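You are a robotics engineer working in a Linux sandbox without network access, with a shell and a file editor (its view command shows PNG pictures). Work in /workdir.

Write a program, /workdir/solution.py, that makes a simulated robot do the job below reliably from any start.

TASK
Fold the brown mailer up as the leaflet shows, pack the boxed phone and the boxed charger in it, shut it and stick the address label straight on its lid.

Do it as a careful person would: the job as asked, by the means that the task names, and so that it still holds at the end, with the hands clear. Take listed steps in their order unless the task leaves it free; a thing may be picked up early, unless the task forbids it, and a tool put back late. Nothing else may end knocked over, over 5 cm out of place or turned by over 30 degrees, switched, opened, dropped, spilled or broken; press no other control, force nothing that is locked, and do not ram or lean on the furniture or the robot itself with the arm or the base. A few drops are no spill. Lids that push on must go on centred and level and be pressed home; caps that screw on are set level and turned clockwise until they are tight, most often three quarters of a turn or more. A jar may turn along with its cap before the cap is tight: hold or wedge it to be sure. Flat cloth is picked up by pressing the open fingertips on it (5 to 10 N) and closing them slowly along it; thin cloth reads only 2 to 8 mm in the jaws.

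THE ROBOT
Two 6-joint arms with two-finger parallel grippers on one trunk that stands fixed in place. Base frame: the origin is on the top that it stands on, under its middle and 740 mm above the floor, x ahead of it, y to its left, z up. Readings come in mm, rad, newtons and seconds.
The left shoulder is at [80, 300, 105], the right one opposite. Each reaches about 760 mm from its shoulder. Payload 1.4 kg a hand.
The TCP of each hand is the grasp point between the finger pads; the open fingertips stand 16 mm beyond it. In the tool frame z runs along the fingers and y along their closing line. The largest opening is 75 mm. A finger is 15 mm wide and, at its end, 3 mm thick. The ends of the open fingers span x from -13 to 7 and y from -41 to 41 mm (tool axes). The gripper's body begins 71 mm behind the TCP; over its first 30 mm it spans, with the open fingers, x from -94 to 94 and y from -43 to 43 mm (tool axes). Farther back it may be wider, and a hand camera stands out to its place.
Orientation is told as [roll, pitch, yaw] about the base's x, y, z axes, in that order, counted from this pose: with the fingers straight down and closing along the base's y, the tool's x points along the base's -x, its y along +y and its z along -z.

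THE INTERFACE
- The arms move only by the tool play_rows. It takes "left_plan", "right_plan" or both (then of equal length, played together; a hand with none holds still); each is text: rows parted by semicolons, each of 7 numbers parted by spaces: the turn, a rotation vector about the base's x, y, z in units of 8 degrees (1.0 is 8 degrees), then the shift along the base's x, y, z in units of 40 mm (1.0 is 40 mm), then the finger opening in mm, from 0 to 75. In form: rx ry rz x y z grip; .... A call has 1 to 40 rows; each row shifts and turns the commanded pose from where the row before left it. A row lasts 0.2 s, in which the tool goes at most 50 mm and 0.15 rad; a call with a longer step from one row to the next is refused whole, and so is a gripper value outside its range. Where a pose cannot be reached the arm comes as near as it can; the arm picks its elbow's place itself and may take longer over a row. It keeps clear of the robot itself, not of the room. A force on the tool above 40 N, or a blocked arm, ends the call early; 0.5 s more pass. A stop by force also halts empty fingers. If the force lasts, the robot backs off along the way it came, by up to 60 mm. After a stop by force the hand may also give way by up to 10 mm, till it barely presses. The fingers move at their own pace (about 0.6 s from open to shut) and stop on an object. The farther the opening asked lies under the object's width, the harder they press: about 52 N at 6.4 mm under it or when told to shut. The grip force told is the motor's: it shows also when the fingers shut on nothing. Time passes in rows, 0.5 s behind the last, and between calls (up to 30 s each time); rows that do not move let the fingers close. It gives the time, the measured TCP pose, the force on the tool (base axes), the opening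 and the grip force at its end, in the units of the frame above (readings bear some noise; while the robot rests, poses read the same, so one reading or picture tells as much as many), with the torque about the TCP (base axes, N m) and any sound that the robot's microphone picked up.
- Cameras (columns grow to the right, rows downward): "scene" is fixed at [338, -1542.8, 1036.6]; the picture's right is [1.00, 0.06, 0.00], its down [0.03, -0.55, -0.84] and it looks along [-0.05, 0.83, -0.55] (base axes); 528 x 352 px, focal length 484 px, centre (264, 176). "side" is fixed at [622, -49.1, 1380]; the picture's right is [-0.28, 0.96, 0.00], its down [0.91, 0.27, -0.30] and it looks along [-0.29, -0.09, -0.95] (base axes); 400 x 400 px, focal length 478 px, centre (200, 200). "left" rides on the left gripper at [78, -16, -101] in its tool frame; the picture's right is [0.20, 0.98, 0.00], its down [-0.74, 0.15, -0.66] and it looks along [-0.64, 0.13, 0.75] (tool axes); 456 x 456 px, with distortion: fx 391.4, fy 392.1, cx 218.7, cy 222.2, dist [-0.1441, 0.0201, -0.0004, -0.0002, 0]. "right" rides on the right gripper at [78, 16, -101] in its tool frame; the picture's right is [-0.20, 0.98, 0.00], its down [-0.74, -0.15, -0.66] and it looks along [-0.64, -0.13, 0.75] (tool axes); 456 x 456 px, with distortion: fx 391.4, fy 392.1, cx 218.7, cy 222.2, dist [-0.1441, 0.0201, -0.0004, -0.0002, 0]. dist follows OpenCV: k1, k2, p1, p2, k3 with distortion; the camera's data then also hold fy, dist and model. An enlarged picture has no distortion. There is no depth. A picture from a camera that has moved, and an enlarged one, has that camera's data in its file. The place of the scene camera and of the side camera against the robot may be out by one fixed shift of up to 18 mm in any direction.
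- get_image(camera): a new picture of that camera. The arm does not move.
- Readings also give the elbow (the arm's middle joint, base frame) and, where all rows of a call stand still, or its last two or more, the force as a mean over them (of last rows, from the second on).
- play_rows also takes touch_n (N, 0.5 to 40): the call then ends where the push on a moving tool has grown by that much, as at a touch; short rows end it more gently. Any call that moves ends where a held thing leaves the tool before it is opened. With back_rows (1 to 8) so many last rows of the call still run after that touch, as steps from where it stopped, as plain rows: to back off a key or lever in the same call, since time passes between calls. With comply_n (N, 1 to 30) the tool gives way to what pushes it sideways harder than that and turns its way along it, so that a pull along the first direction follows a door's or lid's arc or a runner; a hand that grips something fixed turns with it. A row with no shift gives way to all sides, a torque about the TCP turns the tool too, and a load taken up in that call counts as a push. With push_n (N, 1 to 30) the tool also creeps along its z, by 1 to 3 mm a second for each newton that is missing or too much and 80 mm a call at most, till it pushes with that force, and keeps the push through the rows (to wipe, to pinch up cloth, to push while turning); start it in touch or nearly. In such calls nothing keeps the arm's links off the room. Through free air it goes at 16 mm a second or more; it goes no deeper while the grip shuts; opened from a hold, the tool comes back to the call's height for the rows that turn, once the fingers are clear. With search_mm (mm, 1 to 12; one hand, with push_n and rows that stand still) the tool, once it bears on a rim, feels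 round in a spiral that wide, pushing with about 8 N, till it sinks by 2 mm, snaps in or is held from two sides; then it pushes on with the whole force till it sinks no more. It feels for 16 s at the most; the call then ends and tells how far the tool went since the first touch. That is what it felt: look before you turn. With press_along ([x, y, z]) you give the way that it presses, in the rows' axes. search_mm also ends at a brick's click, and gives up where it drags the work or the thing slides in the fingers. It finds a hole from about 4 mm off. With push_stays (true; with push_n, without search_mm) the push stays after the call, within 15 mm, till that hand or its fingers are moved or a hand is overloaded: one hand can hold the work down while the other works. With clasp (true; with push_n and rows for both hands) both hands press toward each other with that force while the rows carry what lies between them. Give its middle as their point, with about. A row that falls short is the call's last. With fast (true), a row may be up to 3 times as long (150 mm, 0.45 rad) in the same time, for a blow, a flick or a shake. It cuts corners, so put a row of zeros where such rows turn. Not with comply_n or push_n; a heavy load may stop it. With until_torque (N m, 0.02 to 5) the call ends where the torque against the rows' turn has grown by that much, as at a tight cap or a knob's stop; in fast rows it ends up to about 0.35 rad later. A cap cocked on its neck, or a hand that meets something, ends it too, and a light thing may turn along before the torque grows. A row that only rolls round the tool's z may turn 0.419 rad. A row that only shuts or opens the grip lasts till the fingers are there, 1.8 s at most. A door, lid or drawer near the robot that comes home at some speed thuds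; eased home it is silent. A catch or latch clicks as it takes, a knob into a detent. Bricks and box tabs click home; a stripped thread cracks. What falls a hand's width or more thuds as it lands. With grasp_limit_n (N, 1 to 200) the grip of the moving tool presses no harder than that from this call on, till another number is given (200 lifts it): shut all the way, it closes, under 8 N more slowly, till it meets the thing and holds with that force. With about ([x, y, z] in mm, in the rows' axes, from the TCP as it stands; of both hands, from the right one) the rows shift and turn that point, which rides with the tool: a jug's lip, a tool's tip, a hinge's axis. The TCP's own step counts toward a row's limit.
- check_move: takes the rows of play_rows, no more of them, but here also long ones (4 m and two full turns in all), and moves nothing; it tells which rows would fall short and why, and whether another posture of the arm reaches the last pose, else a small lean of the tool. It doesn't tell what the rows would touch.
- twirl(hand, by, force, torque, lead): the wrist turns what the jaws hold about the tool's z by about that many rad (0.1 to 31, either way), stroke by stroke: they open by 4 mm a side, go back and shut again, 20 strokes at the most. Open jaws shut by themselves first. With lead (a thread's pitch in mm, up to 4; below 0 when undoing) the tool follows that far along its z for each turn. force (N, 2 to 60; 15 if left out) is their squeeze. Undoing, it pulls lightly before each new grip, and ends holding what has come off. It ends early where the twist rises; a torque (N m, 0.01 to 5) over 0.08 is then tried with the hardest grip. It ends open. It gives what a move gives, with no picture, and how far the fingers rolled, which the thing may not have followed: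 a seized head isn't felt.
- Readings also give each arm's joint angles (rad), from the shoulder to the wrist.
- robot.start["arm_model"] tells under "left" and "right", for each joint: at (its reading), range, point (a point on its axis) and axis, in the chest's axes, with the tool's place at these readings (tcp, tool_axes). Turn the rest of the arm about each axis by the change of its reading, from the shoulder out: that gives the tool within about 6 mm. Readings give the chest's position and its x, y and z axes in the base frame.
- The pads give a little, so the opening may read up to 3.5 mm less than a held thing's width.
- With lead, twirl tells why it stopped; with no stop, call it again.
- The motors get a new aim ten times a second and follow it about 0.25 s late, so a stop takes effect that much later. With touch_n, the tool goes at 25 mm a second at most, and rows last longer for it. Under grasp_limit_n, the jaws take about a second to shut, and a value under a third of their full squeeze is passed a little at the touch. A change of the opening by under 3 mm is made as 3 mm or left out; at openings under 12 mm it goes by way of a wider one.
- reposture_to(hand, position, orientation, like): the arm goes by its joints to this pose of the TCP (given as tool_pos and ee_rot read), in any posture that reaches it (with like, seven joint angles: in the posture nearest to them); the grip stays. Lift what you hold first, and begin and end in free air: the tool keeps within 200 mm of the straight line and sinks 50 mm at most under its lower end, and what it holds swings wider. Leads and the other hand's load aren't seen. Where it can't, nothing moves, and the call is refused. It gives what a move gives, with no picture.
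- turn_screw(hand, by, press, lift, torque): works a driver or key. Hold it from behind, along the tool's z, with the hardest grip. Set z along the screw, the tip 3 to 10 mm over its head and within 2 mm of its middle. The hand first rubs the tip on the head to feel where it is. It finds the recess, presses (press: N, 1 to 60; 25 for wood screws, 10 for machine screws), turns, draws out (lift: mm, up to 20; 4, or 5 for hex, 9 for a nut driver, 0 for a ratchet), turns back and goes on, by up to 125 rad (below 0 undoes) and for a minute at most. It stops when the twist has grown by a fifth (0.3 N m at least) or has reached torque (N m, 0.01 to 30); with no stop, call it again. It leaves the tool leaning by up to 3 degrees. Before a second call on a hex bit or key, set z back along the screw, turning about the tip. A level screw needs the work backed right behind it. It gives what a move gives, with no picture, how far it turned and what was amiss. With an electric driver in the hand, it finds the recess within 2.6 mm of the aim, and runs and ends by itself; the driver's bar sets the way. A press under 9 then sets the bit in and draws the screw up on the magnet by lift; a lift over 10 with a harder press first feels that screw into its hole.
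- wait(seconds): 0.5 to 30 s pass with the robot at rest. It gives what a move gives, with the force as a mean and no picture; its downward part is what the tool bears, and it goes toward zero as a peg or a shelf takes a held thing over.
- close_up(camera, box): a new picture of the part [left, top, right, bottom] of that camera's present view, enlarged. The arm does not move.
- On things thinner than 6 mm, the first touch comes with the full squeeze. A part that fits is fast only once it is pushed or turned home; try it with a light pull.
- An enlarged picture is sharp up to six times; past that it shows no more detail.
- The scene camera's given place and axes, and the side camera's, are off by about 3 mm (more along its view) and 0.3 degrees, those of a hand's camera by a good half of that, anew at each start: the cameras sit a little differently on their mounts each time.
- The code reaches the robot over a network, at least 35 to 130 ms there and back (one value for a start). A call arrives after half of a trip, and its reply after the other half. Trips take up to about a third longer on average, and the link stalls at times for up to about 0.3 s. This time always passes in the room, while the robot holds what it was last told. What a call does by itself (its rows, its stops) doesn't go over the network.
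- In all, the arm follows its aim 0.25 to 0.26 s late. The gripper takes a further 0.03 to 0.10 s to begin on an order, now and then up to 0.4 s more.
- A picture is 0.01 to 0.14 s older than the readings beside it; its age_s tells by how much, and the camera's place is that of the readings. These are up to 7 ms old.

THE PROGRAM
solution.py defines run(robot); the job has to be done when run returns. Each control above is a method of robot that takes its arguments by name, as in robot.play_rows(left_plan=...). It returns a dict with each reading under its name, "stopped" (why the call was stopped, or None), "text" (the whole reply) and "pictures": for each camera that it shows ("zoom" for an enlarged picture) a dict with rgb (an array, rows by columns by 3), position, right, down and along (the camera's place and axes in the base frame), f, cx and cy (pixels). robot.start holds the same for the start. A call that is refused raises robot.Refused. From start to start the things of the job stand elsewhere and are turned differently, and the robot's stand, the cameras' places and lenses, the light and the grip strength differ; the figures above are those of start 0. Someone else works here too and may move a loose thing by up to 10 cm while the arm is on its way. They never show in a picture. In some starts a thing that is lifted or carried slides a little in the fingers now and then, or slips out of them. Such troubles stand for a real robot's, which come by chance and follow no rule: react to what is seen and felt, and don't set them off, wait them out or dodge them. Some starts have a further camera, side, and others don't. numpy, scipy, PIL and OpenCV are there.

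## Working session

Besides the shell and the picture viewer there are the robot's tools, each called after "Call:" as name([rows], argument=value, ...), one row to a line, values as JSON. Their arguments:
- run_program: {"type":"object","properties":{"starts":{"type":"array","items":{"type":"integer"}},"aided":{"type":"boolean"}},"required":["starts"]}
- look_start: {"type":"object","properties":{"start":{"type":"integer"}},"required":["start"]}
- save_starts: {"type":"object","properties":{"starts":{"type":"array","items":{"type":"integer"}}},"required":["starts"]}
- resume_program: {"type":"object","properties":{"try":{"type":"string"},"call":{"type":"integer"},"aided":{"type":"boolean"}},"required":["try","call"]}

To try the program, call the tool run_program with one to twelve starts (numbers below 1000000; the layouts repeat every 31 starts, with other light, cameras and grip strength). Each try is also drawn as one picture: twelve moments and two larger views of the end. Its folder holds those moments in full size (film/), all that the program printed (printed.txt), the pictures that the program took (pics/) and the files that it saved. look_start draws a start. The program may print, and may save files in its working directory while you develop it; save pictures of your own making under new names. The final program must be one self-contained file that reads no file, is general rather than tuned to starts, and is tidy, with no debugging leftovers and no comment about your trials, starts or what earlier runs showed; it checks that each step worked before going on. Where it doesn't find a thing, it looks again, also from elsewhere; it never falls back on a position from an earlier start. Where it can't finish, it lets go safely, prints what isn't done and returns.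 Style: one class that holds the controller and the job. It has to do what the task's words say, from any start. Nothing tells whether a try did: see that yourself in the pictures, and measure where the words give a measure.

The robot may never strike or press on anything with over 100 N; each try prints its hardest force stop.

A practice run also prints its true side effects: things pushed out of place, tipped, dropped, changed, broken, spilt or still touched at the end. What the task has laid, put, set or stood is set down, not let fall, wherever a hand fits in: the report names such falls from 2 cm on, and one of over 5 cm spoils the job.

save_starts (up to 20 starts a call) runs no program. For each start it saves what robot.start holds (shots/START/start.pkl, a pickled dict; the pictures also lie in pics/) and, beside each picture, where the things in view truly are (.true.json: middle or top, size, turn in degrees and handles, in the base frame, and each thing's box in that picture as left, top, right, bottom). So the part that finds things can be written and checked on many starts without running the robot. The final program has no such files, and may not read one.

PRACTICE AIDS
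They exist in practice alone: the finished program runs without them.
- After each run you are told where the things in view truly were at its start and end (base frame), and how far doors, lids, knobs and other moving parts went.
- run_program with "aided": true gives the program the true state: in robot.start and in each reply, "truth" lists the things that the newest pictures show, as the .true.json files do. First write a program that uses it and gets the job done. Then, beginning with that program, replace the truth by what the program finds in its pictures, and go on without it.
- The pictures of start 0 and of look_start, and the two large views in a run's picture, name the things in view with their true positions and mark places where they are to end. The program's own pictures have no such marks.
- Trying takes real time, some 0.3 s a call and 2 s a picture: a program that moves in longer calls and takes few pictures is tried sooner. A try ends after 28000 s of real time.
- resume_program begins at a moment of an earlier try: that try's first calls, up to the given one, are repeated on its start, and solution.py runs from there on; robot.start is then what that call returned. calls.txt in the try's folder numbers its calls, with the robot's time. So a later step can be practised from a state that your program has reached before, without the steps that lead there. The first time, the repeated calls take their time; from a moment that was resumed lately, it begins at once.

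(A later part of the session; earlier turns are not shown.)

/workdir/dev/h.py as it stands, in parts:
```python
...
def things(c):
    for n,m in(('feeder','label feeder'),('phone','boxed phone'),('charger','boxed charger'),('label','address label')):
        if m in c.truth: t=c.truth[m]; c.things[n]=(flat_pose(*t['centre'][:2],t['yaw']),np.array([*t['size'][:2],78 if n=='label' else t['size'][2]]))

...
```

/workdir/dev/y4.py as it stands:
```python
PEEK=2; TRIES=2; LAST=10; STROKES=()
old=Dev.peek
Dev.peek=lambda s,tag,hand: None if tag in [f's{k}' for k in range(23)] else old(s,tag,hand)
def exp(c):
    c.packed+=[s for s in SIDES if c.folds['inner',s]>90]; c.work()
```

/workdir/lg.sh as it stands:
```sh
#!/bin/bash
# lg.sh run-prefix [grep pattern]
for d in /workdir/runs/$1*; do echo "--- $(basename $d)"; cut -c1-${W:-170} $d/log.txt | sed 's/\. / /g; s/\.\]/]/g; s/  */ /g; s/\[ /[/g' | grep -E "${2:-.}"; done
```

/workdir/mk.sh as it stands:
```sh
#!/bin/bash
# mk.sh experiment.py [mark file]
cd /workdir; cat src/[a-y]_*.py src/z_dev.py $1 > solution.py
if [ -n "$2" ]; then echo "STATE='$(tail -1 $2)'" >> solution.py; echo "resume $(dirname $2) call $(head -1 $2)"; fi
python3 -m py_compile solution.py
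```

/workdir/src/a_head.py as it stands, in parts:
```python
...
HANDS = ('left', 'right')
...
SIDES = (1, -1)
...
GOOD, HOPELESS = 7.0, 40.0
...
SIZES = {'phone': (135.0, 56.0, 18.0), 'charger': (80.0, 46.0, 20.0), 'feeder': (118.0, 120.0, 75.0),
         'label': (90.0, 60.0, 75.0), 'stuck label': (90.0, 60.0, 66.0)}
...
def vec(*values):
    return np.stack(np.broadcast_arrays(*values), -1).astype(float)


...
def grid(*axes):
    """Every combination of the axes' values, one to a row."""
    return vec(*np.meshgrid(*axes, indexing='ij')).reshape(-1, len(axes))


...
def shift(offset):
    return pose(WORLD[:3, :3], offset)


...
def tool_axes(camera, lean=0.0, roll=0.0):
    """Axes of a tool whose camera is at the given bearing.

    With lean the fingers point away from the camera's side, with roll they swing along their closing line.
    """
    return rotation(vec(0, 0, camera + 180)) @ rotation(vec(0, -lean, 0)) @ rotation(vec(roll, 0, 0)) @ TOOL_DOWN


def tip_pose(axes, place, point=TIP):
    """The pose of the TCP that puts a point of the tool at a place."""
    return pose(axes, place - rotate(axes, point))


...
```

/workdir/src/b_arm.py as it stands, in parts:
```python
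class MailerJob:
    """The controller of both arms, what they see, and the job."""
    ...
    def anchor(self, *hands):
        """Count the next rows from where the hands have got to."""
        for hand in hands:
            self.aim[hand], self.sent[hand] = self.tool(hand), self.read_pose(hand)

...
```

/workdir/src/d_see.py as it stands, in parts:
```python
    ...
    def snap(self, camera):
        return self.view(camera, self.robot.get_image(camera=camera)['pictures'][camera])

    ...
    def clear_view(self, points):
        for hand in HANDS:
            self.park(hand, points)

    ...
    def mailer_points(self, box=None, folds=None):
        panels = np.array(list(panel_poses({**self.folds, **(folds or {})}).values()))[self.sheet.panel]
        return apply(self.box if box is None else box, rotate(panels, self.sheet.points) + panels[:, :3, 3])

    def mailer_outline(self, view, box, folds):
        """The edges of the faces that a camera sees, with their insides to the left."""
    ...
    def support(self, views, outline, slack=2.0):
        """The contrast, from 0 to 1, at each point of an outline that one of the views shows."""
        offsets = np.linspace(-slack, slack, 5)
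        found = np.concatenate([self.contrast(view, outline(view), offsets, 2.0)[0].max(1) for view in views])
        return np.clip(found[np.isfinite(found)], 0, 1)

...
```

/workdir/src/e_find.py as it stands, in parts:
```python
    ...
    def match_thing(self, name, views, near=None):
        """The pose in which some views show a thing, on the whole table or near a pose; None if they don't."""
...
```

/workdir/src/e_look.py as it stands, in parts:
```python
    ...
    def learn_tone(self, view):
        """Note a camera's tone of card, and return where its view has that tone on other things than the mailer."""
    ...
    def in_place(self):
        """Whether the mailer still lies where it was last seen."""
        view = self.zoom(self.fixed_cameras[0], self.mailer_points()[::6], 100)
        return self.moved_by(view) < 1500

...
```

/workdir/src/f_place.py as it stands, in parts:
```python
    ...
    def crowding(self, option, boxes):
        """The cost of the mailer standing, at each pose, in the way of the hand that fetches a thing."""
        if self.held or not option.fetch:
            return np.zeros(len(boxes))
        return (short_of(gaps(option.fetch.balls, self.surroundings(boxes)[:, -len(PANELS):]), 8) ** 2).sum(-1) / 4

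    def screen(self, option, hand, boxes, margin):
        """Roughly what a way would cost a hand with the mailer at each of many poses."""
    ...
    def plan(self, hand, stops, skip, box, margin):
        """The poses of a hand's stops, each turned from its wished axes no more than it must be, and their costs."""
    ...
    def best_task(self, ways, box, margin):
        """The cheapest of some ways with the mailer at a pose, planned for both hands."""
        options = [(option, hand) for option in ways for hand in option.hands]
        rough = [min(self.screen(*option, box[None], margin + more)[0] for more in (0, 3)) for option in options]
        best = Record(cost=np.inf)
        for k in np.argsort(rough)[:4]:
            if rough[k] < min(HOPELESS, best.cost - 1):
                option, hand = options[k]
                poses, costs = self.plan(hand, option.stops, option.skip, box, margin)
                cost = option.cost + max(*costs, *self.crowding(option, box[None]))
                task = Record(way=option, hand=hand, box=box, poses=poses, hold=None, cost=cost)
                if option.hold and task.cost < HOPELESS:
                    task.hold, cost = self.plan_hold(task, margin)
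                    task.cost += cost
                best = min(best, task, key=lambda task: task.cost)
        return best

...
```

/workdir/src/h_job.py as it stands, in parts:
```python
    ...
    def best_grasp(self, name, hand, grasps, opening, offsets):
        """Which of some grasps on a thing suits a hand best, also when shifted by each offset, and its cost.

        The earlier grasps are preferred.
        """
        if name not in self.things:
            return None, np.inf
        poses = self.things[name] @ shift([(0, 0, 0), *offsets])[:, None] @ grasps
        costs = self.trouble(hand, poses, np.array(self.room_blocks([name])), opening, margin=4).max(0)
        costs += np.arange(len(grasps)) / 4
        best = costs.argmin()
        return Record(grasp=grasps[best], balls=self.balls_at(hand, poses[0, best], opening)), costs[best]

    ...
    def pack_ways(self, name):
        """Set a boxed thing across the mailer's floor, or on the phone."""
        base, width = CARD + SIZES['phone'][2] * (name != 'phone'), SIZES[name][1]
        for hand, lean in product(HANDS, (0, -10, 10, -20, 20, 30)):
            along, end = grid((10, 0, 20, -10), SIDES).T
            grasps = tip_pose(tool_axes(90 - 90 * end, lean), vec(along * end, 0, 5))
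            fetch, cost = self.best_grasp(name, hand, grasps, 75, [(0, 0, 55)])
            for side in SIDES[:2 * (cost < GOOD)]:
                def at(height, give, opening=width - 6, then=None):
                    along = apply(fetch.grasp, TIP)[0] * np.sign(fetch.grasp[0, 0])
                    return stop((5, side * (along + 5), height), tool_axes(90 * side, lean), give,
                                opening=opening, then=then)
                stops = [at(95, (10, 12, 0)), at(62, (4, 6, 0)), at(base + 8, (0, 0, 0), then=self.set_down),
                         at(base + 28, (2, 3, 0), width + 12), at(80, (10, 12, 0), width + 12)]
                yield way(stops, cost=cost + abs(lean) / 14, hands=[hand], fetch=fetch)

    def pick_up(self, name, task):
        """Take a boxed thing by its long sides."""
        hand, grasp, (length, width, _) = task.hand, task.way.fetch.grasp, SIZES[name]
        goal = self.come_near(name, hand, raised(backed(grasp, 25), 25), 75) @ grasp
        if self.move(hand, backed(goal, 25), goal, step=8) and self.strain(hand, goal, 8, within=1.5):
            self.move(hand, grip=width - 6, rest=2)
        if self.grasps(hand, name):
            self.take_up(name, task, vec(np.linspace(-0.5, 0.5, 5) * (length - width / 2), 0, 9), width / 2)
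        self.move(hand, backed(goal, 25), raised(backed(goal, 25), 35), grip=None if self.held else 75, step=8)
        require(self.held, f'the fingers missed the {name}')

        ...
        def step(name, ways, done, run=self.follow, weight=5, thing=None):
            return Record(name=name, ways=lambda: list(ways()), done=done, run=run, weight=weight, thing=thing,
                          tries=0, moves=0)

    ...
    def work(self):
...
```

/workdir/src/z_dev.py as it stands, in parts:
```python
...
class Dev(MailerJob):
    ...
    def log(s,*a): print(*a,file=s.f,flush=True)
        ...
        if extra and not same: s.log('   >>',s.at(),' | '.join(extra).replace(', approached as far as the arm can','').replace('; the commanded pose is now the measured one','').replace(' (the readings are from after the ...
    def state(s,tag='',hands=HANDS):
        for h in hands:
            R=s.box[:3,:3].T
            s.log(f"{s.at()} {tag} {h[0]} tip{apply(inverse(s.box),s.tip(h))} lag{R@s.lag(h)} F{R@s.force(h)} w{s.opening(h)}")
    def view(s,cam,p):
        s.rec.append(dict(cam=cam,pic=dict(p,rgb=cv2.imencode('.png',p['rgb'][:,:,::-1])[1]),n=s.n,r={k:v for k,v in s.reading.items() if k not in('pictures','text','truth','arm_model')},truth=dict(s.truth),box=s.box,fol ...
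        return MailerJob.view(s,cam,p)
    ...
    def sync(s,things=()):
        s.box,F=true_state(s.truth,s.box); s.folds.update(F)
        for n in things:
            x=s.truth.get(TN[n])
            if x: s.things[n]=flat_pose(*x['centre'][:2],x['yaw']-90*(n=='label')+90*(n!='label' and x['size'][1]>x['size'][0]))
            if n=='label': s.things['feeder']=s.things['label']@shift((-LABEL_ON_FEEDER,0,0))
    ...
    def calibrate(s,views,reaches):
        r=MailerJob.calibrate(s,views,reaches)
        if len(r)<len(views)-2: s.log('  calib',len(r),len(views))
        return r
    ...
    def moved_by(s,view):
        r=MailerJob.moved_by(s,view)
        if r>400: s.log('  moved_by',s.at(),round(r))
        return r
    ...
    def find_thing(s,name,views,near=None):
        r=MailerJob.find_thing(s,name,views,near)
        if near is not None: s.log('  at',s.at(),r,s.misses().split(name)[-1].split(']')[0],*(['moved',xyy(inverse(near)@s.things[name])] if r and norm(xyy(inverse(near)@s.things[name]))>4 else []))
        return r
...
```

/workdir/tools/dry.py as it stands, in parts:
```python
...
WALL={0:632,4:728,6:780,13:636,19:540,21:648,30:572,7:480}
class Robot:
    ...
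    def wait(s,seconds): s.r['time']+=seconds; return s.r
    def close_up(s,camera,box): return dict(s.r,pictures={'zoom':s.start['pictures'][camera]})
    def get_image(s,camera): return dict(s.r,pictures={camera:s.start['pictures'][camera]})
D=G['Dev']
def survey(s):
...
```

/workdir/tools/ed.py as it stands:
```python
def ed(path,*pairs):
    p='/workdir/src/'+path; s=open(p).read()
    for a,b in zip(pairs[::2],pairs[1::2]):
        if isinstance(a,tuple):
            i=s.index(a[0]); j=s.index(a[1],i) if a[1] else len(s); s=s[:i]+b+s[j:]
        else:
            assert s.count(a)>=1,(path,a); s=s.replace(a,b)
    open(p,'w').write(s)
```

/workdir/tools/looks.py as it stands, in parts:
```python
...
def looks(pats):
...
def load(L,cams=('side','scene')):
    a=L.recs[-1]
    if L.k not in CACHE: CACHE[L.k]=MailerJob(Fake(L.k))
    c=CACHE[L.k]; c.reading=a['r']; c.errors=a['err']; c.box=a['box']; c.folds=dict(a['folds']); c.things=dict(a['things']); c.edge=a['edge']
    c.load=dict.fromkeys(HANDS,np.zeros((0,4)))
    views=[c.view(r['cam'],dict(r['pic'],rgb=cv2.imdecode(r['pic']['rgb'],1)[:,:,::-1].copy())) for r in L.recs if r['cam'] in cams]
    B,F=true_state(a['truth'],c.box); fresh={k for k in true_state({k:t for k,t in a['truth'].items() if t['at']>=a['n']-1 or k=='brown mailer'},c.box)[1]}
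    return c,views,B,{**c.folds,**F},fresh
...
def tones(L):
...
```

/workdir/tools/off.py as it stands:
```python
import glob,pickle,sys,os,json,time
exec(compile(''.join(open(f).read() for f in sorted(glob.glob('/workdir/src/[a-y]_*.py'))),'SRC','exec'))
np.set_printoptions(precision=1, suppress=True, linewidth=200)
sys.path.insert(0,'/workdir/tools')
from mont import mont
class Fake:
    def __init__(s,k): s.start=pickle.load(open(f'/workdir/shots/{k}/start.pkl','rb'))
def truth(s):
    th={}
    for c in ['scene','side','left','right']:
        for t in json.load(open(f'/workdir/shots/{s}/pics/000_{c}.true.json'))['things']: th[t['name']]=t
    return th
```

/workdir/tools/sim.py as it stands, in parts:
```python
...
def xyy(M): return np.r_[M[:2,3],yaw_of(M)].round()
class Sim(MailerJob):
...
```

```bash
cd /workdir && cat > /tmp/d1.py <<'E'
import sys; k=int(sys.argv[1]); sys.argv=sys.argv[:1]
exec(open('/workdir/tools/sim.py').read().split("if __name__")[0])
class D(Sim):
    def attempt(s,step,later):
        s.st=step; s.lt=later; Sim.attempt(s,step,later)
c=D(k); c.work(); step=c.st; print(xyy(c.box),{n:xyy(f) for n,f in c.things.items()},c.edge,c.wall)
ways=step.ways(); print(len(ways))
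for w in ways:
  for h in w.hands:
    print(h,round(w.cost,1),'crowd',c.crowding(w,c.box[None]),[c.screen(w,h,c.box[None],m) for m in(5,8)],*[c.plan(h,w.stops,w.skip,c.box,m)[1] for m in(5,8)])
for m in (3,5,6,8): print(m,c.best_task(ways,c.box,m).cost)
if step.thing:
    for hand,lean in product(HANDS,(0,-10,10,-20,20,30)):
        along, end = grid((10, 0, 20, -10), SIDES).T
        grasps = tip_pose(tool_axes(90 - 90 * end, lean), vec(along * end, 0, 5)); print(hand,lean,c.best_grasp(step.thing,hand,grasps,75,[(0,0,55)])[1].round(1),end='; ')
E
export OMP_NUM_THREADS=1; (python3 /tmp/d1.py 1 > /tmp/s1 2>&1 & python3 /tmp/d1.py 4 > /tmp/s2 2>&1; wait); cut -c1-260 /tmp/s1 /tmp/s2 | sed 's/  */ /g'
```

```text
Giving up: cannot fold a wing: the arms find no way to do it.
Not done: packing the phone, packing the charger, shutting the mailer, sticking the label on straight.
[ 248. -376. -139.] {'phone': array([ 299., -630., 112.]), 'charger': array([ 157., -593., 177.]), 'label': array([287., 117., 12.]), 'feeder': array([250., 109., 12.])} 410 436
4
left 0.0 crowd [0.] [array([74.5]), array([113.8])] [0. 0. 0. 0. 0. 0. 0. 0. 0. 0.4 3.1] [0. 0. 0. 0. 0. 0. 0. 0. 0. 0.8 4. ]
right 0.0 crowd [0.] [array([239.2]), array([340.9])] [ 13.4 3.8 28.3 54. 43.3 7.1 11. 8.4 15.1 103.7 102.6] [ 33.9 6.1 65.7 104.8 89.1 21.7 40.2 41. 45.5 172. 169.9]
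left 1.0 crowd [0.] [array([75.]), array([103.5])] [0. 0. 0. 0. 0. 0. 0.4 1.7 0. 0. 0. ] [0. 0. 0. 0. 0. 0. 0.7 2.9 0.1 0. 0. ]
right 1.0 crowd [0.] [array([166.2]), array([59.7])] [ 5.6 1.5 2.9 4. 4.2 1.4 10.7 9. 6.2 9.8 18. ] [ 9.7 2.5 6.4 12.1 22.7 8.5 38.2 43.1 25.2 26.4 44.3]
left 0.0 crowd [0.] [array([1029.5]), array([1231.])] [273.5 259.1 518.2 559.7 356.6 245.9 430.9 630.2 307.4 481.8 623.8] [426.4 363. 731.1 820.3 527. 348.4 563.1 788.7 422.3 683.8 846.5]
right 0.0 crowd [0.] [array([118.1]), array([192.1])] [ 7.5 4.3 39.1 67.7 101.1 103.6 93.6 62.6 189.5 193.9 385.6] [ 24.4 14.8 82.8 123. 167.8 171.5 158.7 117.2 279. 284.3 525. ]
left 1.0 crowd [0.] [array([630.5]), array([789.9])] [234.6 315.9 346.6 330. 289.3 295.2 496.9 717.3 358.8 105.4 137. ] [340.3 430.7 470.4 451.2 402.2 406.3 638.9 886.5 480.6 194.3 253.1]
right 1.0 crowd [0.] [array([105.5]), array([73.7])] [ 1.9 0. 8.7 22.2 36.3 23.4 17. 7.9 50.8 98.4 90.9] [ 3.9 2.6 29.3 55.7 78.8 58.2 47.3 25.2 100.4 165.3 155.5]
3 inf
5 inf
6 4.089382700252099
8 5.2599134009142094
Giving up: cannot pack the charger: the arms find no way to do it.
Not done: packing the charger, shutting the mailer, sticking the label on straight.
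[323. -61. 23.] {'charger': array([ 154., -248., 93.]), 'label': array([242., 392., -10.]), 'feeder': array([205., 399., -10.])} 410 728
0
3 inf
5 inf
6 inf
8 inf
left 0 3433.6; left -10 3390.9; left 10 1711.0; left -20 3376.1; left 20 106.6; left 30 55.7; right 0 181.9; right -10 108.8; right 10 691.0; right -20 55.3; right 20 464.9; right 30 706.5; 
```

```bash
cd /workdir && cat > /tmp/d2.py <<'E'
import sys
exec(open('/workdir/tools/sim.py').read().split("if __name__")[0])
for k in range(31):
    c=Sim(k); c.last_seen=c.state(); out=[]
    for name in ('phone','charger'):
        res=[]
        for hand,lean,roll in product(HANDS,(0,-10,10,-20,20,30,40),(0,-12,12)):
            along, end = grid((10, 0, 20, -10), SIDES).T
            grasps = tip_pose(tool_axes(90 - 90 * end, lean,roll), vec(along * end, 0, 5)); res.append((c.best_grasp(name,hand,grasps,SIZES[name][1]+19,[(0,0,55)])[1].round(1),hand[0],lean,roll))
        a=min(r for r in res if r[3]==0 and r[2]<40); b=sorted(res)[:4]
        if a[0]>0.8: out.append(f'{name} {xyy(c.things[name])} {a[0]} {a[1:]} | '+' '.join(f'{x[0]}{x[1:]}' for x in b))
        if name=='phone': del c.things[name]
    if out: print(k,*out)
E
python3 /tmp/d2.py; python3 - <<'E'
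import cv2
a=cv2.imread('/workdir/shots/4/pics/000_side.png'); b=cv2.imread('/workdir/shots/4/pics/000_scene.png')
import numpy as np
cv2.imwrite('/workdir/view/a.png',np.hstack([cv2.resize(a,(600,600)),cv2.resize(b[40:300,130:390],(600,600))]))
E
```

```text
4 charger [ 154. -248.   93.] 25.0 ('l', 30, 0) | 0.0('l', 30, -12) 0.0('l', 40, -12) 1.0('l', 40, 0) 17.7('r', -20, 12)
```

View /workdir/view/a.png

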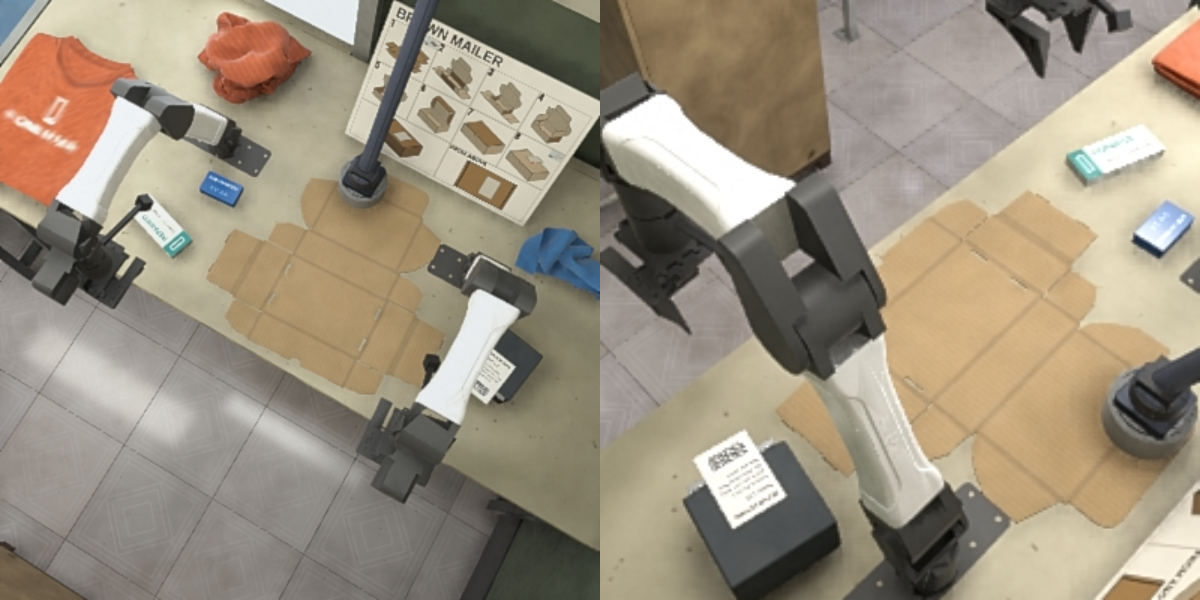

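```bash
cd /workdir && cat > /tmp/e3.py <<'E'
exec(open('/workdir/tools/ed.py').read())
ed('f_place.py',
"        rough = [min(self.screen(*option, box[None], margin + more)[0] for more in (0, 3)) for option in options]\n",
"        rough = [self.screen(*option, box[None], margin)[0] for option in options]\n",
"            if rough[k] < min(HOPELESS, best.cost - 1):","            if rough[k] < best.cost - 1 or best.cost > GOOD and rough[k] < 3 * HOPELESS:",
"        best = Record(cost=np.inf)\n","        best = Record(cost=3 * HOPELESS)\n")
ed('h_job.py',
"np.arange(len(grasps)) / 4","np.linspace(0, 1.5, len(grasps)) ** 2 * len(grasps) / 12",
"""(0, -10, 10, -20, 20, 30)):
            along, end = grid((10, 0, 20, -10), SIDES).T
            grasps = tip_pose(tool_axes(90 - 90 * end, lean), vec(along * end, 0, 5))
            fetch, cost = self.best_grasp(name, hand, grasps, 75, [(0, 0, 55)])
""","""(0, -10, 10, -20, 20, 30, 40)):
            roll, along, end = grid((0, -10, 10), (10, 0, 20, -10), SIDES).T
            grasps = tip_pose(tool_axes(90 - 90 * end, lean, roll), vec(along * end, 0, 5))
            fetch, cost = self.best_grasp(name, hand, grasps, width + 19, [(0, 0, 55)])
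""",
"25), 25), 75) @ grasp","25), 25), width + 19) @ grasp",
"grip=None if self.held else 75, step=8)","step=8,\n                  grip=None if self.held else width + 19)")
ed('h_job.py',"np.linspace(0, 1.5, len(grasps)) ** 2 * len(grasps) / 12","np.arange(len(grasps)) / 5")
E
python3 /tmp/e3.py; export OMP_NUM_THREADS=1; (timeout 560 python3 tools/sim.py 4 3 > /tmp/s1 2>&1 &  timeout 560 python3 tools/sim.py 1 21 > /tmp/s2 2>&1; wait); cat /tmp/s1 /tmp/s2 | cut -c1-420; echo "PEEK=0; TRIES=6" > dev/y4.py; ./mk.sh dev/y4.py
```

```text
4 46s Clr[338 119 -17] rafr:r2 Cr[338 -61 -97] raba:l1 crba:l1 crfr:r0 Cr[293 -1 -147] fofrea:r1 fobaea:r3 Cr[323 -31 -157] rosi:r1 Cr[308 -31 153] fofrea:l1 fobaea:l2 Cl[323 89 153] rosi:l1 fofl:r0 fowi:r3 Cl[323 59 -177] fowi:l2 Cr[323 -61 23] paph:r0 pach:l4 shli:l3 shli:l3 stla:l0 prladodown:r0
3 61s Cr[375 -152 27] rafr:l1 Cr[330 -32 107] raba:r2 crba:r1 crfr:l0 Cr[300 -32 147] fofrea:l1 fobaea:l2 rosi:l1 Cr[315 -32 -153] fofrea:r1 fobaea:r2 rosi:r7 fofl:l1 Cr[330 -92 157] fowi:r1 fowi:l2 Cr[345 -2 17] Cl[360 -2 17] paph:r1 pach:r1 shli:l4 shli:l4 stla:r0 prladodown:l0
1 35s Clr[308 -196 -19] rafr:r2 Cr[323 -256 -119] raba:l3 crba:l1 crfr:r4 Cr[323 -256 -169] Cr[323 -256 161] fofrea:l0 fobaea:l2 rosi:l1 Cr[323 -136 -159] fofrea:r1 fobaea:r2 rosi:r1 fofl:l0 Cr[323 -106 151] fowi:r1 fowi:l6 Cr[323 -136 11] paph:r0 pach:r0 shli:l5 shli:l5 stla:l0 prladodown:r0
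21 54s Cr[384 -72 27] rafr:l1 Cl[339 -12 97] raba:r2 crba:r1 crfr:l0 Cr[294 -72 147] fofrea:l1 fobaea:l2 rosi:l1 Cr[309 -12 -153] fofrea:r1 fobaea:r2 Cr[309 -102 -153] rosi:r2 fofl:l0 Cr[324 -102 157] fowi:r1 fowi:l2 Cr[324 -42 27] paph:r0 pach:r27 shli:l2 shli:l2 stla:r1 prladodown:r0
```

Call:
run_program(starts=[124,125,126,128], aided=true)

```text
start 124: the program ran to its end; ended at 80 s after 44 calls; force stops 0; side effects: none; picture: runs/085_start124/film.png
truly, at the start (base frame, mm): brown mailer middle [233.0, -131.0, 2.0], turned 70.0 degrees; boxed phone middle [309.0, -468.0, 9.0], turned 90.0 degrees; brown mailer inside top [229.0, -130.0, 3.0], turned 70.0 degrees; boxed charger middle [186.0, -474.0, 10.0], turned -100.0 degrees; address label middle [240.0, 216.0, 75.0], turned 83.0 degrees; brown mailer left front ear middle [278.0, -291.0, 2.0], turned to -0.0 degrees (shut 90.0, open 0.0); brown mailer front wall middle [325.0, -164.0, 2.0], turned to 0.0 degrees (shut 90.0, open 0.0); label feeder middle [202.0, 221.0, 38.0], turned 83.0 degrees; brown mailer left outer wall middle [185.0, -263.0, 2.0], turned to 0.0 degrees (shut 90.0, open 0.0); brown mailer left wall top middle [174.0, -296.0, 2.0], turned to 0.0 degrees (shut 90.0, open 0.0); brown mailer left inner wall middle [162.0, -328.0, 2.0], turned to 0.0 degrees (shut 90.0, open 0.0); brown mailer right inner wall middle [303.0, 66.0, 2.0], turned to 0.0 degrees (shut 90.0, open 0.0); brown mailer right front ear middle [369.0, -37.0, 2.0], turned to -0.0 degrees (shut 90.0, open 0.0); brown mailer right wall top middle [291.0, 34.0, 2.0], turned to 0.0 degrees (shut 90.0, open 0.0); brown mailer left back ear middle [96.0, -225.0, 2.0], turned to 0.0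 degrees (shut 90.0, open 0.0); brown mailer right outer wall middle [280.0, 1.0, 2.0], turned to 0.0 degrees (shut 90.0, open 0.0)
truly, at the end (base frame, mm): brown mailer middle [233.0, -131.0, 2.0], turned 70.0 degrees; boxed phone middle [309.0, -468.0, 9.0], turned 90.0 degrees; brown mailer inside top [229.0, -130.0, 3.0], turned 70.0 degrees; boxed charger middle [186.0, -474.0, 10.0], turned -100.0 degrees; address label middle [240.0, 216.0, 75.0], turned 83.0 degrees; brown mailer front wall middle [325.0, -164.0, 2.0], turned to 0.0 degrees (shut 90.0, open 0.0); brown mailer left front ear middle [278.0, -291.0, 2.0], turned to -0.0 degrees (shut 90.0, open 0.0); brown mailer left outer wall middle [185.0, -263.0, 2.0], turned to 0.0 degrees (shut 90.0, open 0.0); brown mailer left wall top middle [174.0, -296.0, 2.0], turned to 0.0 degrees (shut 90.0, open 0.0); label feeder middle [202.0, 221.0, 38.0], turned 83.0 degrees; brown mailer right front ear middle [369.0, -37.0, 2.0], turned to -0.0 degrees (shut 90.0, open 0.0); brown mailer left inner wall middle [162.0, -328.0, 2.0], turned to 0.0 degrees (shut 90.0, open 0.0); brown mailer right inner wall middle [303.0, 66.0, 2.0], turned to 0.0 degrees (shut 90.0, open 0.0); brown mailer right outer wall middle [280.0, 1.0, 2.0], turned to 0.0 degrees (shut 90.0, open 0.0); brown mailer back wall middle [140.0, -98.0, 2.0], turned to -0.0 degrees (shut 90.0, open 0.0); brown mailer left back ear middle [96.0, -225.0, 2.0], turned to 0.0 degrees (shut 90.0, open 0.0)
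truly, parts that move: brown mailer left front ear turns from 90 (shut) to 0 (open) degrees: -0 at the start, -0 to -0 on the way, -0 at the end; brown mailer front wall turns from 90 (shut) to 0 (open) degrees: 0 at the start, 0 to 0 on the way, 0 at the end; brown mailer left outer wall turns from 90 (shut) to 0 (open) degrees: 0 at the start, 0 to 0 on the way, 0 at the end; brown mailer left wall top turns from 90 (shut) to 0 (open) degrees: 0 at the start, 0 to 0 on the way, 0 at the end; brown mailer left inner wall turns from 90 (shut) to 0 (open) degrees: 0 at the start, 0 to 0 on the way, 0 at the end; brown mailer right inner wall turns from 90 (shut) to 0 (open) degrees: 0 at the start, 0 to 0 on the way, 0 at the end; brown mailer right front ear turns from 90 (shut) to 0 (open) degrees: -0 at the start, -0 to -0 on the way, -0 at the end; brown mailer right wall top turns from 90 (shut) to 0 (open) degrees: 0 at the start, 0 to 0 on the way, 0 at the end

start 125: the program ran to its end; ended at 86 s after 43 calls; force stops 0; side effects: none; picture: runs/085_start125/film.png
truly, at the start (base frame, mm): brown mailer middle [293.0, -226.0, 2.0], turned 91.0 degrees; boxed phone middle [299.0, -630.0, 9.0], turned 112.0 degrees; brown mailer inside top [289.0, -226.0, 3.0], turned 91.0 degrees; boxed charger middle [157.0, -593.0, 10.0], turned 177.0 degrees; address label middle [287.0, 117.0, 75.0], turned 102.0 degrees; brown mailer left front ear middle [392.0, -358.0, 2.0], turned to -0.0 degrees (shut 90.0, open 0.0); brown mailer front wall middle [390.0, -224.0, 2.0], turned to 0.0 degrees (shut 90.0, open 0.0); brown mailer left outer wall middle [296.0, -366.0, 2.0], turned to -0.0 degrees (shut 90.0, open 0.0); brown mailer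 left wall top middle [297.0, -401.0, 2.0], turned to 0.0 degrees (shut 90.0, open 0.0); brown mailer left inner wall middle [297.0, -435.0, 2.0], turned to 0.0 degrees (shut 90.0, open 0.0); brown mailer right front ear middle [386.0, -89.0, 2.0], turned to 0.0 degrees (shut 90.0, open 0.0); brown mailer left back ear middle [199.0, -363.0, 2.0], turned to 0.0 degrees (shut 90.0, open 0.0); brown mailer back wall middle [194.0, -228.0, 2.0], turned to 0.0 degrees (shut 90.0, open 0.0); label feeder middle [250.0, 109.0, 38.0], turned 102.0 degrees; brown mailer right outer wall middle [289.0, -86.0, 2.0], turned to 0.0 degrees (shut 90.0, open 0.0); brown mailer right wall top middle [288.0, -51.0, 2.0], turned to 0.0 degrees (shut 90.0, open 0.0)
truly, at the end (base frame, mm): brown mailer middle [293.0, -226.0, 2.0], turned 91.0 degrees; boxed phone middle [299.0, -630.0, 9.0], turned 112.0 degrees; brown mailer inside top [289.0, -226.0, 3.0], turned 91.0 degrees; boxed charger middle [157.0, -593.0, 10.0], turned 177.0 degrees; address label middle [287.0, 117.0, 75.0], turned 102.0 degrees; brown mailer right inner wall middle [288.0, -17.0, 2.0], turned to 0.0 degrees (shut 90.0, open 0.0); label feeder middle [250.0, 109.0, 38.0], turned 102.0 degrees; brown mailer right wall top middle [288.0, -51.0, 2.0], turned to 0.0 degrees (shut 90.0, open 0.0); brown mailer right back ear middle [193.0, -93.0, 2.0], turned to 0.0 degrees (shut 90.0, open 0.0); brown mailer right outer wall middle [289.0, -86.0, 2.0], turned to 0.0 degrees (shut 90.0, open 0.0); brown mailer right lid wing middle [94.0, -110.0, 2.0], turned to 0.0 degrees (shut 90.0, open 0.0); brown mailer right front ear middle [386.0, -89.0, 2.0], turned to 0.0 degrees (shut 90.0, open 0.0); brown mailer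 back wall middle [194.0, -228.0, 2.0], turned to 0.0 degrees (shut 90.0, open 0.0); brown mailer lid middle [98.0, -230.0, 2.0], turned to 0.0 degrees (shut 90.0, open 0.0); brown mailer front wall middle [390.0, -224.0, 2.0], turned to 0.0 degrees (shut 90.0, open 0.0); orange t-shirt middle [-121.0, -644.0, 53.0], its own corners (two of the hem, then the upper outer ends) [[-213.0, -616.0, 2.0], [-167.0, -633.0, 1.0], [-211.0, -707.0, 15.0], [-199.0, -689.0, 5.0]], the middle of its top edge [-99.0, -644.0, 94.0], 11% lying open
truly, parts that move: brown mailer left front ear turns from 90 (shut) to 0 (open) degrees: -0 at the start, -0 to -0 on the way, -0 at the end; brown mailer front wall turns from 90 (shut) to 0 (open) degrees: 0 at the start, 0 to 0 on the way, 0 at the end; brown mailer left outer wall turns from 90 (shut) to 0 (open) degrees: -0 at the start, -0 to -0 on the way, -0 at the end; brown mailer left wall top turns from 90 (shut) to 0 (open) degrees: 0 at the start, 0 to 0 on the way, 0 at the end; brown mailer left inner wall turns from 90 (shut) to 0 (open) degrees: 0 at the start, 0 to 0 on the way, 0 at the end; brown mailer right front ear turns from 90 (shut) to 0 (open) degrees: 0 at the start, 0 to 0 on the way, 0 at the end; brown mailer left back ear turns from 90 (shut) to 0 (open) degrees: 0 at the start, 0 to 0 on the way, 0 at the end; brown mailer back wall turns from 90 (shut) to 0 (open) degrees: 0 at the start, 0 to 0 on the way, 0 at the end

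start 126: the program ran to its end; ended at 80 s after 42 calls; force stops 0; side effects: none; picture: runs/085_start126/film.png
truly, at the start (base frame, mm): brown mailer middle [251.0, -228.0, 2.0], turned 119.0 degrees; boxed phone middle [312.0, -614.0, 9.0], turned -166.0 degrees; brown mailer inside top [247.0, -230.0, 3.0], turned 119.0 degrees; boxed charger middle [173.0, -538.0, 10.0], turned 15.0 degrees; address label middle [240.0, 167.0, 75.0], turned 74.0 degrees; brown mailer left front ear middle [401.0, -298.0, 2.0], turned to -0.0 degrees (shut 90.0, open 0.0); brown mailer left outer wall middle [319.0, -350.0, 2.0], turned to 0.0 degrees (shut 90.0, open 0.0); brown mailer left wall top middle [336.0, -380.0, 2.0], turned to 0.0 degrees (shut 90.0, open 0.0); brown mailer left inner wall middle [353.0, -410.0, 2.0], turned to 0.0 degrees (shut 90.0, open 0.0); brown mailer front wall middle [336.0, -180.0, 2.0], turned to 0.0 degrees (shut 90.0, open 0.0); brown mailer left back ear middle [232.0, -393.0, 2.0], turned to 0.0 degrees (shut 90.0, open 0.0); label feeder middle [204.0, 177.0, 38.0], turned 74.0 degrees; brown mailer back wall middle [165.0, -276.0, 2.0], turned to -0.0 degrees (shut 90.0, open 0.0); brown mailer right front ear middle [269.0, -63.0, 2.0], turned to -0.0 degrees (shut 90.0, open 0.0); brown mailer right outer wall middle [182.0, -105.0, 2.0], turned to 0.0 degrees (shut 90.0, open 0.0); brown mailer left lid wing middle [138.0, -429.0, 2.0], turned to 0.0 degrees (shut 90.0, open 0.0)
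truly, at the end (base frame, mm): brown mailer middle [251.0, -228.0, 2.0], turned 119.0 degrees; boxed phone middle [312.0, -614.0, 9.0], turned -166.0 degrees; brown mailer inside top [247.0, -230.0, 3.0], turned 119.0 degrees; boxed charger middle [173.0, -538.0, 10.0], turned 15.0 degrees; address label middle [240.0, 167.0, 75.0], turned 74.0 degrees; brown mailer right inner wall middle [149.0, -45.0, 2.0], turned to 0.0 degrees (shut 90.0, open 0.0); brown mailer right wall top middle [165.0, -75.0, 2.0], turned to 0.0 degrees (shut 90.0, open 0.0); brown mailer right outer wall middle [182.0, -105.0, 2.0], turned to 0.0 degrees (shut 90.0, open 0.0); brown mailer right front ear middle [269.0, -63.0, 2.0], turned to -0.0 degrees (shut 90.0, open 0.0); brown mailer right back ear middle [100.0, -157.0, 2.0], turned to 0.0 degrees (shut 90.0, open 0.0); orange t-shirt middle [-121.0, -644.0, 53.0], its own corners (two of the hem, then the upper outer ends) [[-213.0, -616.0, 2.0], [-167.0, -633.0, 1.0], [-211.0, -707.0, 15.0], [-199.0, -689.0, 5.0]], the middle of its top edge [-99.0, -644.0, 94.0], 11% lying open; label feeder middle [204.0, 177.0, 38.0], turned 74.0 degrees; brown mailer front wall middle [336.0, -180.0, 2.0], turned to 0.0 degrees (shut 90.0, open 0.0); brown mailer right lid wing middle [21.0, -218.0, 2.0], turned to 0.0 degrees (shut 90.0, open 0.0); brown mailer left lid wing middle [138.0, -429.0, 2.0], turned to 0.0 degrees (shut 90.0, open 0.0); brown mailer back wall middle [165.0, -276.0, 2.0], turned to -0.0 degrees (shut 90.0, open 0.0)
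truly, parts that move: brown mailer left front ear turns from 90 (shut) to 0 (open) degrees: -0 at the start, -0 to -0 on the way, -0 at the end; brown mailer left outer wall turns from 90 (shut) to 0 (open) degrees: 0 at the start, 0 to 0 on the way, 0 at the end; brown mailer left wall top turns from 90 (shut) to 0 (open) degrees: 0 at the start, 0 to 0 on the way, 0 at the end; brown mailer left inner wall turns from 90 (shut) to 0 (open) degrees: 0 at the start, 0 to 0 on the way, 0 at the end; brown mailer front wall turns from 90 (shut) to 0 (open) degrees: 0 at the start, 0 to 0 on the way, 0 at the end; brown mailer left back ear turns from 90 (shut) to 0 (open) degrees: 0 at the start, 0 to 0 on the way, 0 at the end; brown mailer back wall turns from 90 (shut) to 0 (open) degrees: -0 at the start, -0 to -0 on the way, -0 at the end; brown mailer right front ear turns from 90 (shut) to 0 (open) degrees: -0 at the start, -0 to -0 on the way, -0 at the end

start 128: the program ran to its end; ended at 74 s after 43 calls; force stops 0; side effects: none; picture: runs/085_start128/film.png
truly, at the start (base frame, mm): brown mailer middle [263.0, 59.0, 2.0], turned 93.0 degrees; boxed phone middle [286.0, -313.0, 9.0], turned -107.0 degrees; brown mailer inside top [259.0, 59.0, 3.0], turned 93.0 degrees; boxed charger middle [154.0, -248.0, 10.0], turned 93.0 degrees; address label middle [242.0, 392.0, 75.0], turned 80.0 degrees; brown mailer right front ear middle [353.0, 198.0, 2.0], turned to -0.0 degrees (shut 90.0, open 0.0); brown mailer right inner wall middle [253.0, 268.0, 2.0], turned to 0.0 degrees (shut 90.0, open 0.0); brown mailer right wall top middle [255.0, 234.0, 2.0], turned to 0.0 degrees (shut 90.0, open 0.0); brown mailer right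 outer wall middle [256.0, 199.0, 2.0], turned to 0.0 degrees (shut 90.0, open 0.0); brown mailer left inner wall middle [272.0, -150.0, 2.0], turned to 0.0 degrees (shut 90.0, open 0.0); label feeder middle [205.0, 399.0, 38.0], turned 80.0 degrees; brown mailer left wall top middle [270.0, -116.0, 2.0], turned to 0.0 degrees (shut 90.0, open 0.0); brown mailer left front ear middle [365.0, -71.0, 2.0], turned to -0.0 degrees (shut 90.0, open 0.0); brown mailer front wall middle [360.0, 63.0, 2.0], turned to 0.0 degrees (shut 90.0, open 0.0); brown mailer left outer wall middle [269.0, -81.0, 2.0], turned to 0.0 degrees (shut 90.0, open 0.0); brown mailer right back ear middle [160.0, 190.0, 2.0], turned to 0.0 degrees (shut 90.0, open 0.0)
truly, at the end (base frame, mm): brown mailer middle [263.0, 59.0, 2.0], turned 93.0 degrees; boxed phone middle [286.0, -313.0, 9.0], turned -107.0 degrees; brown mailer inside top [259.0, 59.0, 3.0], turned 93.0 degrees; boxed charger middle [154.0, -248.0, 10.0], turned 93.0 degrees; address label middle [242.0, 392.0, 75.0], turned 80.0 degrees; label feeder middle [205.0, 399.0, 38.0], turned 80.0 degrees; brown mailer left inner wall middle [272.0, -150.0, 2.0], turned to 0.0 degrees (shut 90.0, open 0.0); brown mailer left wall top middle [270.0, -116.0, 2.0], turned to 0.0 degrees (shut 90.0, open 0.0); brown mailer left front ear middle [365.0, -71.0, 2.0], turned to -0.0 degrees (shut 90.0, open 0.0); brown mailer right inner wall middle [253.0, 268.0, 2.0], turned to 0.0 degrees (shut 90.0, open 0.0); brown mailer left outer wall middle [269.0, -81.0, 2.0], turned to 0.0 degrees (shut 90.0, open 0.0); brown mailer right wall top middle [255.0, 234.0, 2.0], turned to 0.0 degrees (shut 90.0, open 0.0); brown mailer right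 front ear middle [353.0, 198.0, 2.0], turned to -0.0 degrees (shut 90.0, open 0.0); brown mailer right outer wall middle [256.0, 199.0, 2.0], turned to 0.0 degrees (shut 90.0, open 0.0); brown mailer left back ear middle [172.0, -80.0, 2.0], turned to 0.0 degrees (shut 90.0, open 0.0); brown mailer right back ear middle [160.0, 190.0, 2.0], turned to 0.0 degrees (shut 90.0, open 0.0)
truly, parts that move: brown mailer right front ear turns from 90 (shut) to 0 (open) degrees: -0 at the start, -0 to -0 on the way, -0 at the end; brown mailer right inner wall turns from 90 (shut) to 0 (open) degrees: 0 at the start, 0 to 0 on the way, 0 at the end; brown mailer right wall top turns from 90 (shut) to 0 (open) degrees: 0 at the start, 0 to 0 on the way, 0 at the end; brown mailer right outer wall turns from 90 (shut) to 0 (open) degrees: 0 at the start, 0 to 0 on the way, 0 at the end; brown mailer left inner wall turns from 90 (shut) to 0 (open) degrees: 0 at the start, 0 to 0 on the way, 0 at the end; brown mailer left wall top turns from 90 (shut) to 0 (open) degrees: 0 at the start, 0 to 0 on the way, 0 at the end; brown mailer left front ear turns from 90 (shut) to 0 (open) degrees: -0 at the start, -0 to -0 on the way, -0 at the end; brown mailer front wall turns from 90 (shut) to 0 (open) degrees: 0 at the start, 0 to 0 on the way, 0 at the end
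```

```bash
cd /workdir && W=300 ./lg.sh 085
```

```text
--- 085_start124
 calib 15 18
#44 80s l tip[7.1 399.5 294.1] lag[0.4 1.5 -4.3] F[0.1 -0.3 0 ] w0.0
#44 80s r tip[173.9 -57.5 230.7] lag[-0.2 -1.3 -0.7] F[-2.1 -1.5 -3.5] w0.0
EXC TypeError("'NoneType' object is not subscriptable") exp:2042>work:1887>survey:1971>survey:1042>study_blank:1032>learn_tone:1077
end #44 80s real 99 cpu 9
--- 085_start125
 calib 13 18
#43 86s l tip[-62 196.4 180.8] lag[5.1 6.8 -9.6] F[-1.2 0.4 0.5] w0.0
#43 86s r tip[-184.5 -378.9 284.4] lag[-2.4 -6.6 4.2] F[0.4 0.2 -3.7] w0.0
EXC TypeError("'NoneType' object is not subscriptable") exp:2042>work:1887>survey:1971>survey:1042>study_blank:1032>learn_tone:1077
end #43 86s real 105 cpu 9
--- 085_start126
#42 80s l tip[8.6 184.7 142.5] lag[4.3 6.5 3 ] F[0.9 -0.4 0.1] w0.0
#42 80s r tip[-370.9 -236.2 166.5] lag[-11.3 2.6 3.1] F[1.8 3.2 -3.1] w0.0
EXC TypeError("'NoneType' object is not subscriptable") exp:2042>work:1887>survey:1971>survey:1042>study_blank:1032>learn_tone:1077
end #42 80s real 104 cpu 9
--- 085_start128
#43 74s l tip[117.6 347.5 173 ] lag[-4.5 -2.2 -3 ] F[-1.2 0.2 -1.1] w0.0
#43 74s r tip[98.6 -307.8 171.3] lag[0.4 -0.7 -1.3] F[-1.5 0.1 -1.2] w0.0
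EXC TypeError("'NoneType' object is not subscriptable") exp:2042>work:1887>survey:1971>survey:1042>study_blank:1032>learn_tone:1077
end #43 74s real 90 cpu 9
```

```bash
cd /workdir && python3 - <<'E'
exec(open('/workdir/tools/ed.py').read())
ed('z_dev.py',("    def state(s,tag","    def view(s"),"")
s=open('/workdir/tools/dry.py').read()
a=s.index("D=G['Dev']")
s=s[:a]+'''D=G['Dev']; J=G['MailerJob']
def survey(s):
    try: J.survey(s)
    except RuntimeError as e: s.log('SURVEY',e)
    s.errors={k:v*0 for k,v in s.errors.items()}; s.anchor('left','right')
    m=s.truth['brown mailer']; s.box=G['flat_pose'](*m['centre'][:2],G['wrap'](m['yaw']-90,180)); s.sync(G['LOOKS'].keys()-{'stuck label'}); s.edge={6:365,15:365,13:398}.get(k,410); s.wall=WALL.get(k,436); s.truth={}; s.last_seen=s.state()
    s.robot.r.start['truth']=[]; s.robot.r.r.pop('truth',None)
    s.q=[]
    try: J.look(s); s.log('look',s.q,J.in_place(s)); s.folds['lid']=90; s.last_seen=s.state(); J.look(s)
    except RuntimeError as e: s.log('LOOK',e,s.q)
    s.log(s.match_thing('stuck label',[s.snap('side')],s.box))
    s.folds=dict.fromkeys(s.folds,0.); s.box=G['flat_pose'](*m['centre'][:2],G['wrap'](m['yaw']-90,180)); s.last_seen=s.state()
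def look(s,touched=()): s.clear_view(s.mailer_points()[::6])
def find(s,name,views,near=None):
    old=dict(s.things); r=J.find_thing(s,name,views,near)
    if near is not None: s.things=old; return True
    return r
def stick(s,task): J.stick(s,task); s.label_place=G['flat_pose'](0,20,0)
def latch(s,task): s.heard='click'
D.survey=survey; D.look=look; D.find_thing=find; D.mark=lambda *a:None; D.in_place=lambda s:True; D.stick=stick; D.latch=latch
G['run'](Robot())
print(''.join(l for l in open('log.txt') if not l.startswith(('  T#','  E#','MARK','=='))))
'''
s=s.replace("def close_up(s,camera,box): return dict(s.r,pictures={'zoom':s.start['pictures'][camera]})","def close_up(s,camera,box): return dict(s.r,pictures={'zoom':s.start['pictures'][camera]})")
open('/workdir/tools/dry.py','w').write(s)
E
./mk.sh dev/y4.py; export OMP_NUM_THREADS=1; timeout 500 python3 tools/dry.py 4 2>&1 | cut -c1-150 | grep -v " do \| carry " | tail -20
```

```text
  calib 2 18
  calib 2 18
  calib 2 18
  calib 2 18
  calib 2 18
  calib 2 18
SURVEY the flat mailer was not found
look ['0.66', '0.70', '0.69'] True
None
end #488 1296s real 103 cpu 103
```

```bash
cd /workdir && cat > /tmp/cal.py <<'E'
# replay the calibration of recorded surveys
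exec(open('/workdir/tools/looks.py').read())
for d in sorted(glob.glob('/workdir/runs/'+sys.argv[1]+'*')):
    k=int(d.split('start')[-1])%31; R=pickle.load(open(d+'/rec.pkl','rb')); c=MailerJob(Fake(k)); V=[]
    hands=[i for i,r in enumerate(R) if r['cam'] in HANDS]; R=R[hands[0]-2:hands[0]+16]
    for r in R:
        c.reading=r['r']; c.box=r['box']; V.append(c.view(r['cam'],dict(r['pic'],rgb=cv2.imdecode(r['pic']['rgb'],1)[:,:,::-1].copy())))
    for reaches in (30,20,12,6,3),(10,5,3):
        g=c.calibrate(V,reaches); print(d[-8:],''.join(v.camera[0].upper() if any(v is x for x in g) else v.camera[0] for v in V),end=' ')
    print(*[f'{len(s)}:{s.mean():.2f}' for v in V for s in [c.support([v],lambda _:c.mailer_outline(v,c.box,{}))]])
    for v in V: c.learn_tone(v); print(f'{c.tones[v.camera]:.2f}',end=' ')
    print(c.moved_by(V[0]).round(),c.moved_by(V[1]).round(),end=' shifted: ')
    B=c.box
    for dx in (8,15,25,50,100): c.box=shift((dx*.6,dx*.8,0))@B; print(c.moved_by(V[0]).round(),c.moved_by(V[1]).round(),end='; ')
    print()
E
OMP_NUM_THREADS=1 python3 /tmp/cal.py 085
```

```text
start124 SSllLLLlLLRRRRRRRR start124 SSLLLLLLLLRRRRRRRR 313:0.90 311:0.98 228:0.66 223:0.72 107:0.93 198:0.93 141:0.89 254:0.67 273:0.69 83:0.96 55:0.91 100:0.80 69:0.79 81:0.87 94:0.89 81:0.96 78:0.89 108:0.89
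2.13 2.14 2.05 2.08 2.12 2.08 2.12 2.10 2.10 2.09 2.35 2.32 2.28 2.32 2.31 2.37 2.29 2.36 0.0 0.0 shifted: 0.0 0.0; 2485.0 1168.0; 6609.0 3125.0; 12712.0 5479.0; 25597.0 11845.0; 
start125 SSLlLlllLLRRRRRRrR start125 SSLLLLLlLLRRRRRRRR 349:0.89 347:0.90 270:0.68 275:0.64 197:0.87 172:0.63 262:0.70 312:0.59 172:0.87 147:0.94 52:0.90 112:0.92 75:0.92 84:0.92 131:0.96 149:0.77 128:0.77 121:0.95
2.82 2.77 2.69 2.72 2.69 2.71 2.72 2.70 2.75 2.72 2.39 2.31 2.35 2.42 2.45 2.42 2.36 2.42 0.0 0.0 shifted: 0.0 0.0; 3433.0 3546.0; 8719.0 7377.0; 14794.0 12824.0; 24729.0 20930.0; 
start126 SSLLLLLLLLRRRRRRrR start126 SSLLLLLLLLRRRRRRrR 346:0.83 351:0.90 297:0.73 297:0.71 328:0.77 118:0.84 271:0.70 155:0.76 207:0.71 172:0.84 154:0.78 57:0.95 110:0.95 87:0.96 157:0.77 87:0.94 120:0.59 101:0.93
2.47 2.22 2.25 2.28 2.27 2.29 2.27 2.30 2.31 2.29 1.90 1.89 2.07 1.93 1.95 2.03 1.96 1.97 0.0 0.0 shifted: 45.0 0.0; 3595.0 1816.0; 8943.0 6979.0; 15535.0 13267.0; 27074.0 23624.0; 
start128 SSLLLlLLLLrRRRRRRR start128 SSLLLlLLLLrRRRRRRR 349:0.89 349:0.91 107:0.79 90:0.94 94:0.82 41:0.87 117:0.72 180:0.84 112:0.90 98:0.86 383:0.53 178:0.65 122:0.79 137:0.85 120:0.76 192:0.85 133:0.86 165:0.93
1.85 2.04 1.86 1.87 1.85 1.85 1.86 1.85 1.85 1.86 2.35 2.35 2.36 2.35 2.36 2.38 2.41 2.40 0.0 0.0 shifted: 0.0 0.0; 3220.0 1813.0; 9144.0 4648.0; 15940.0 7295.0; 29416.0 13079.0; 
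```

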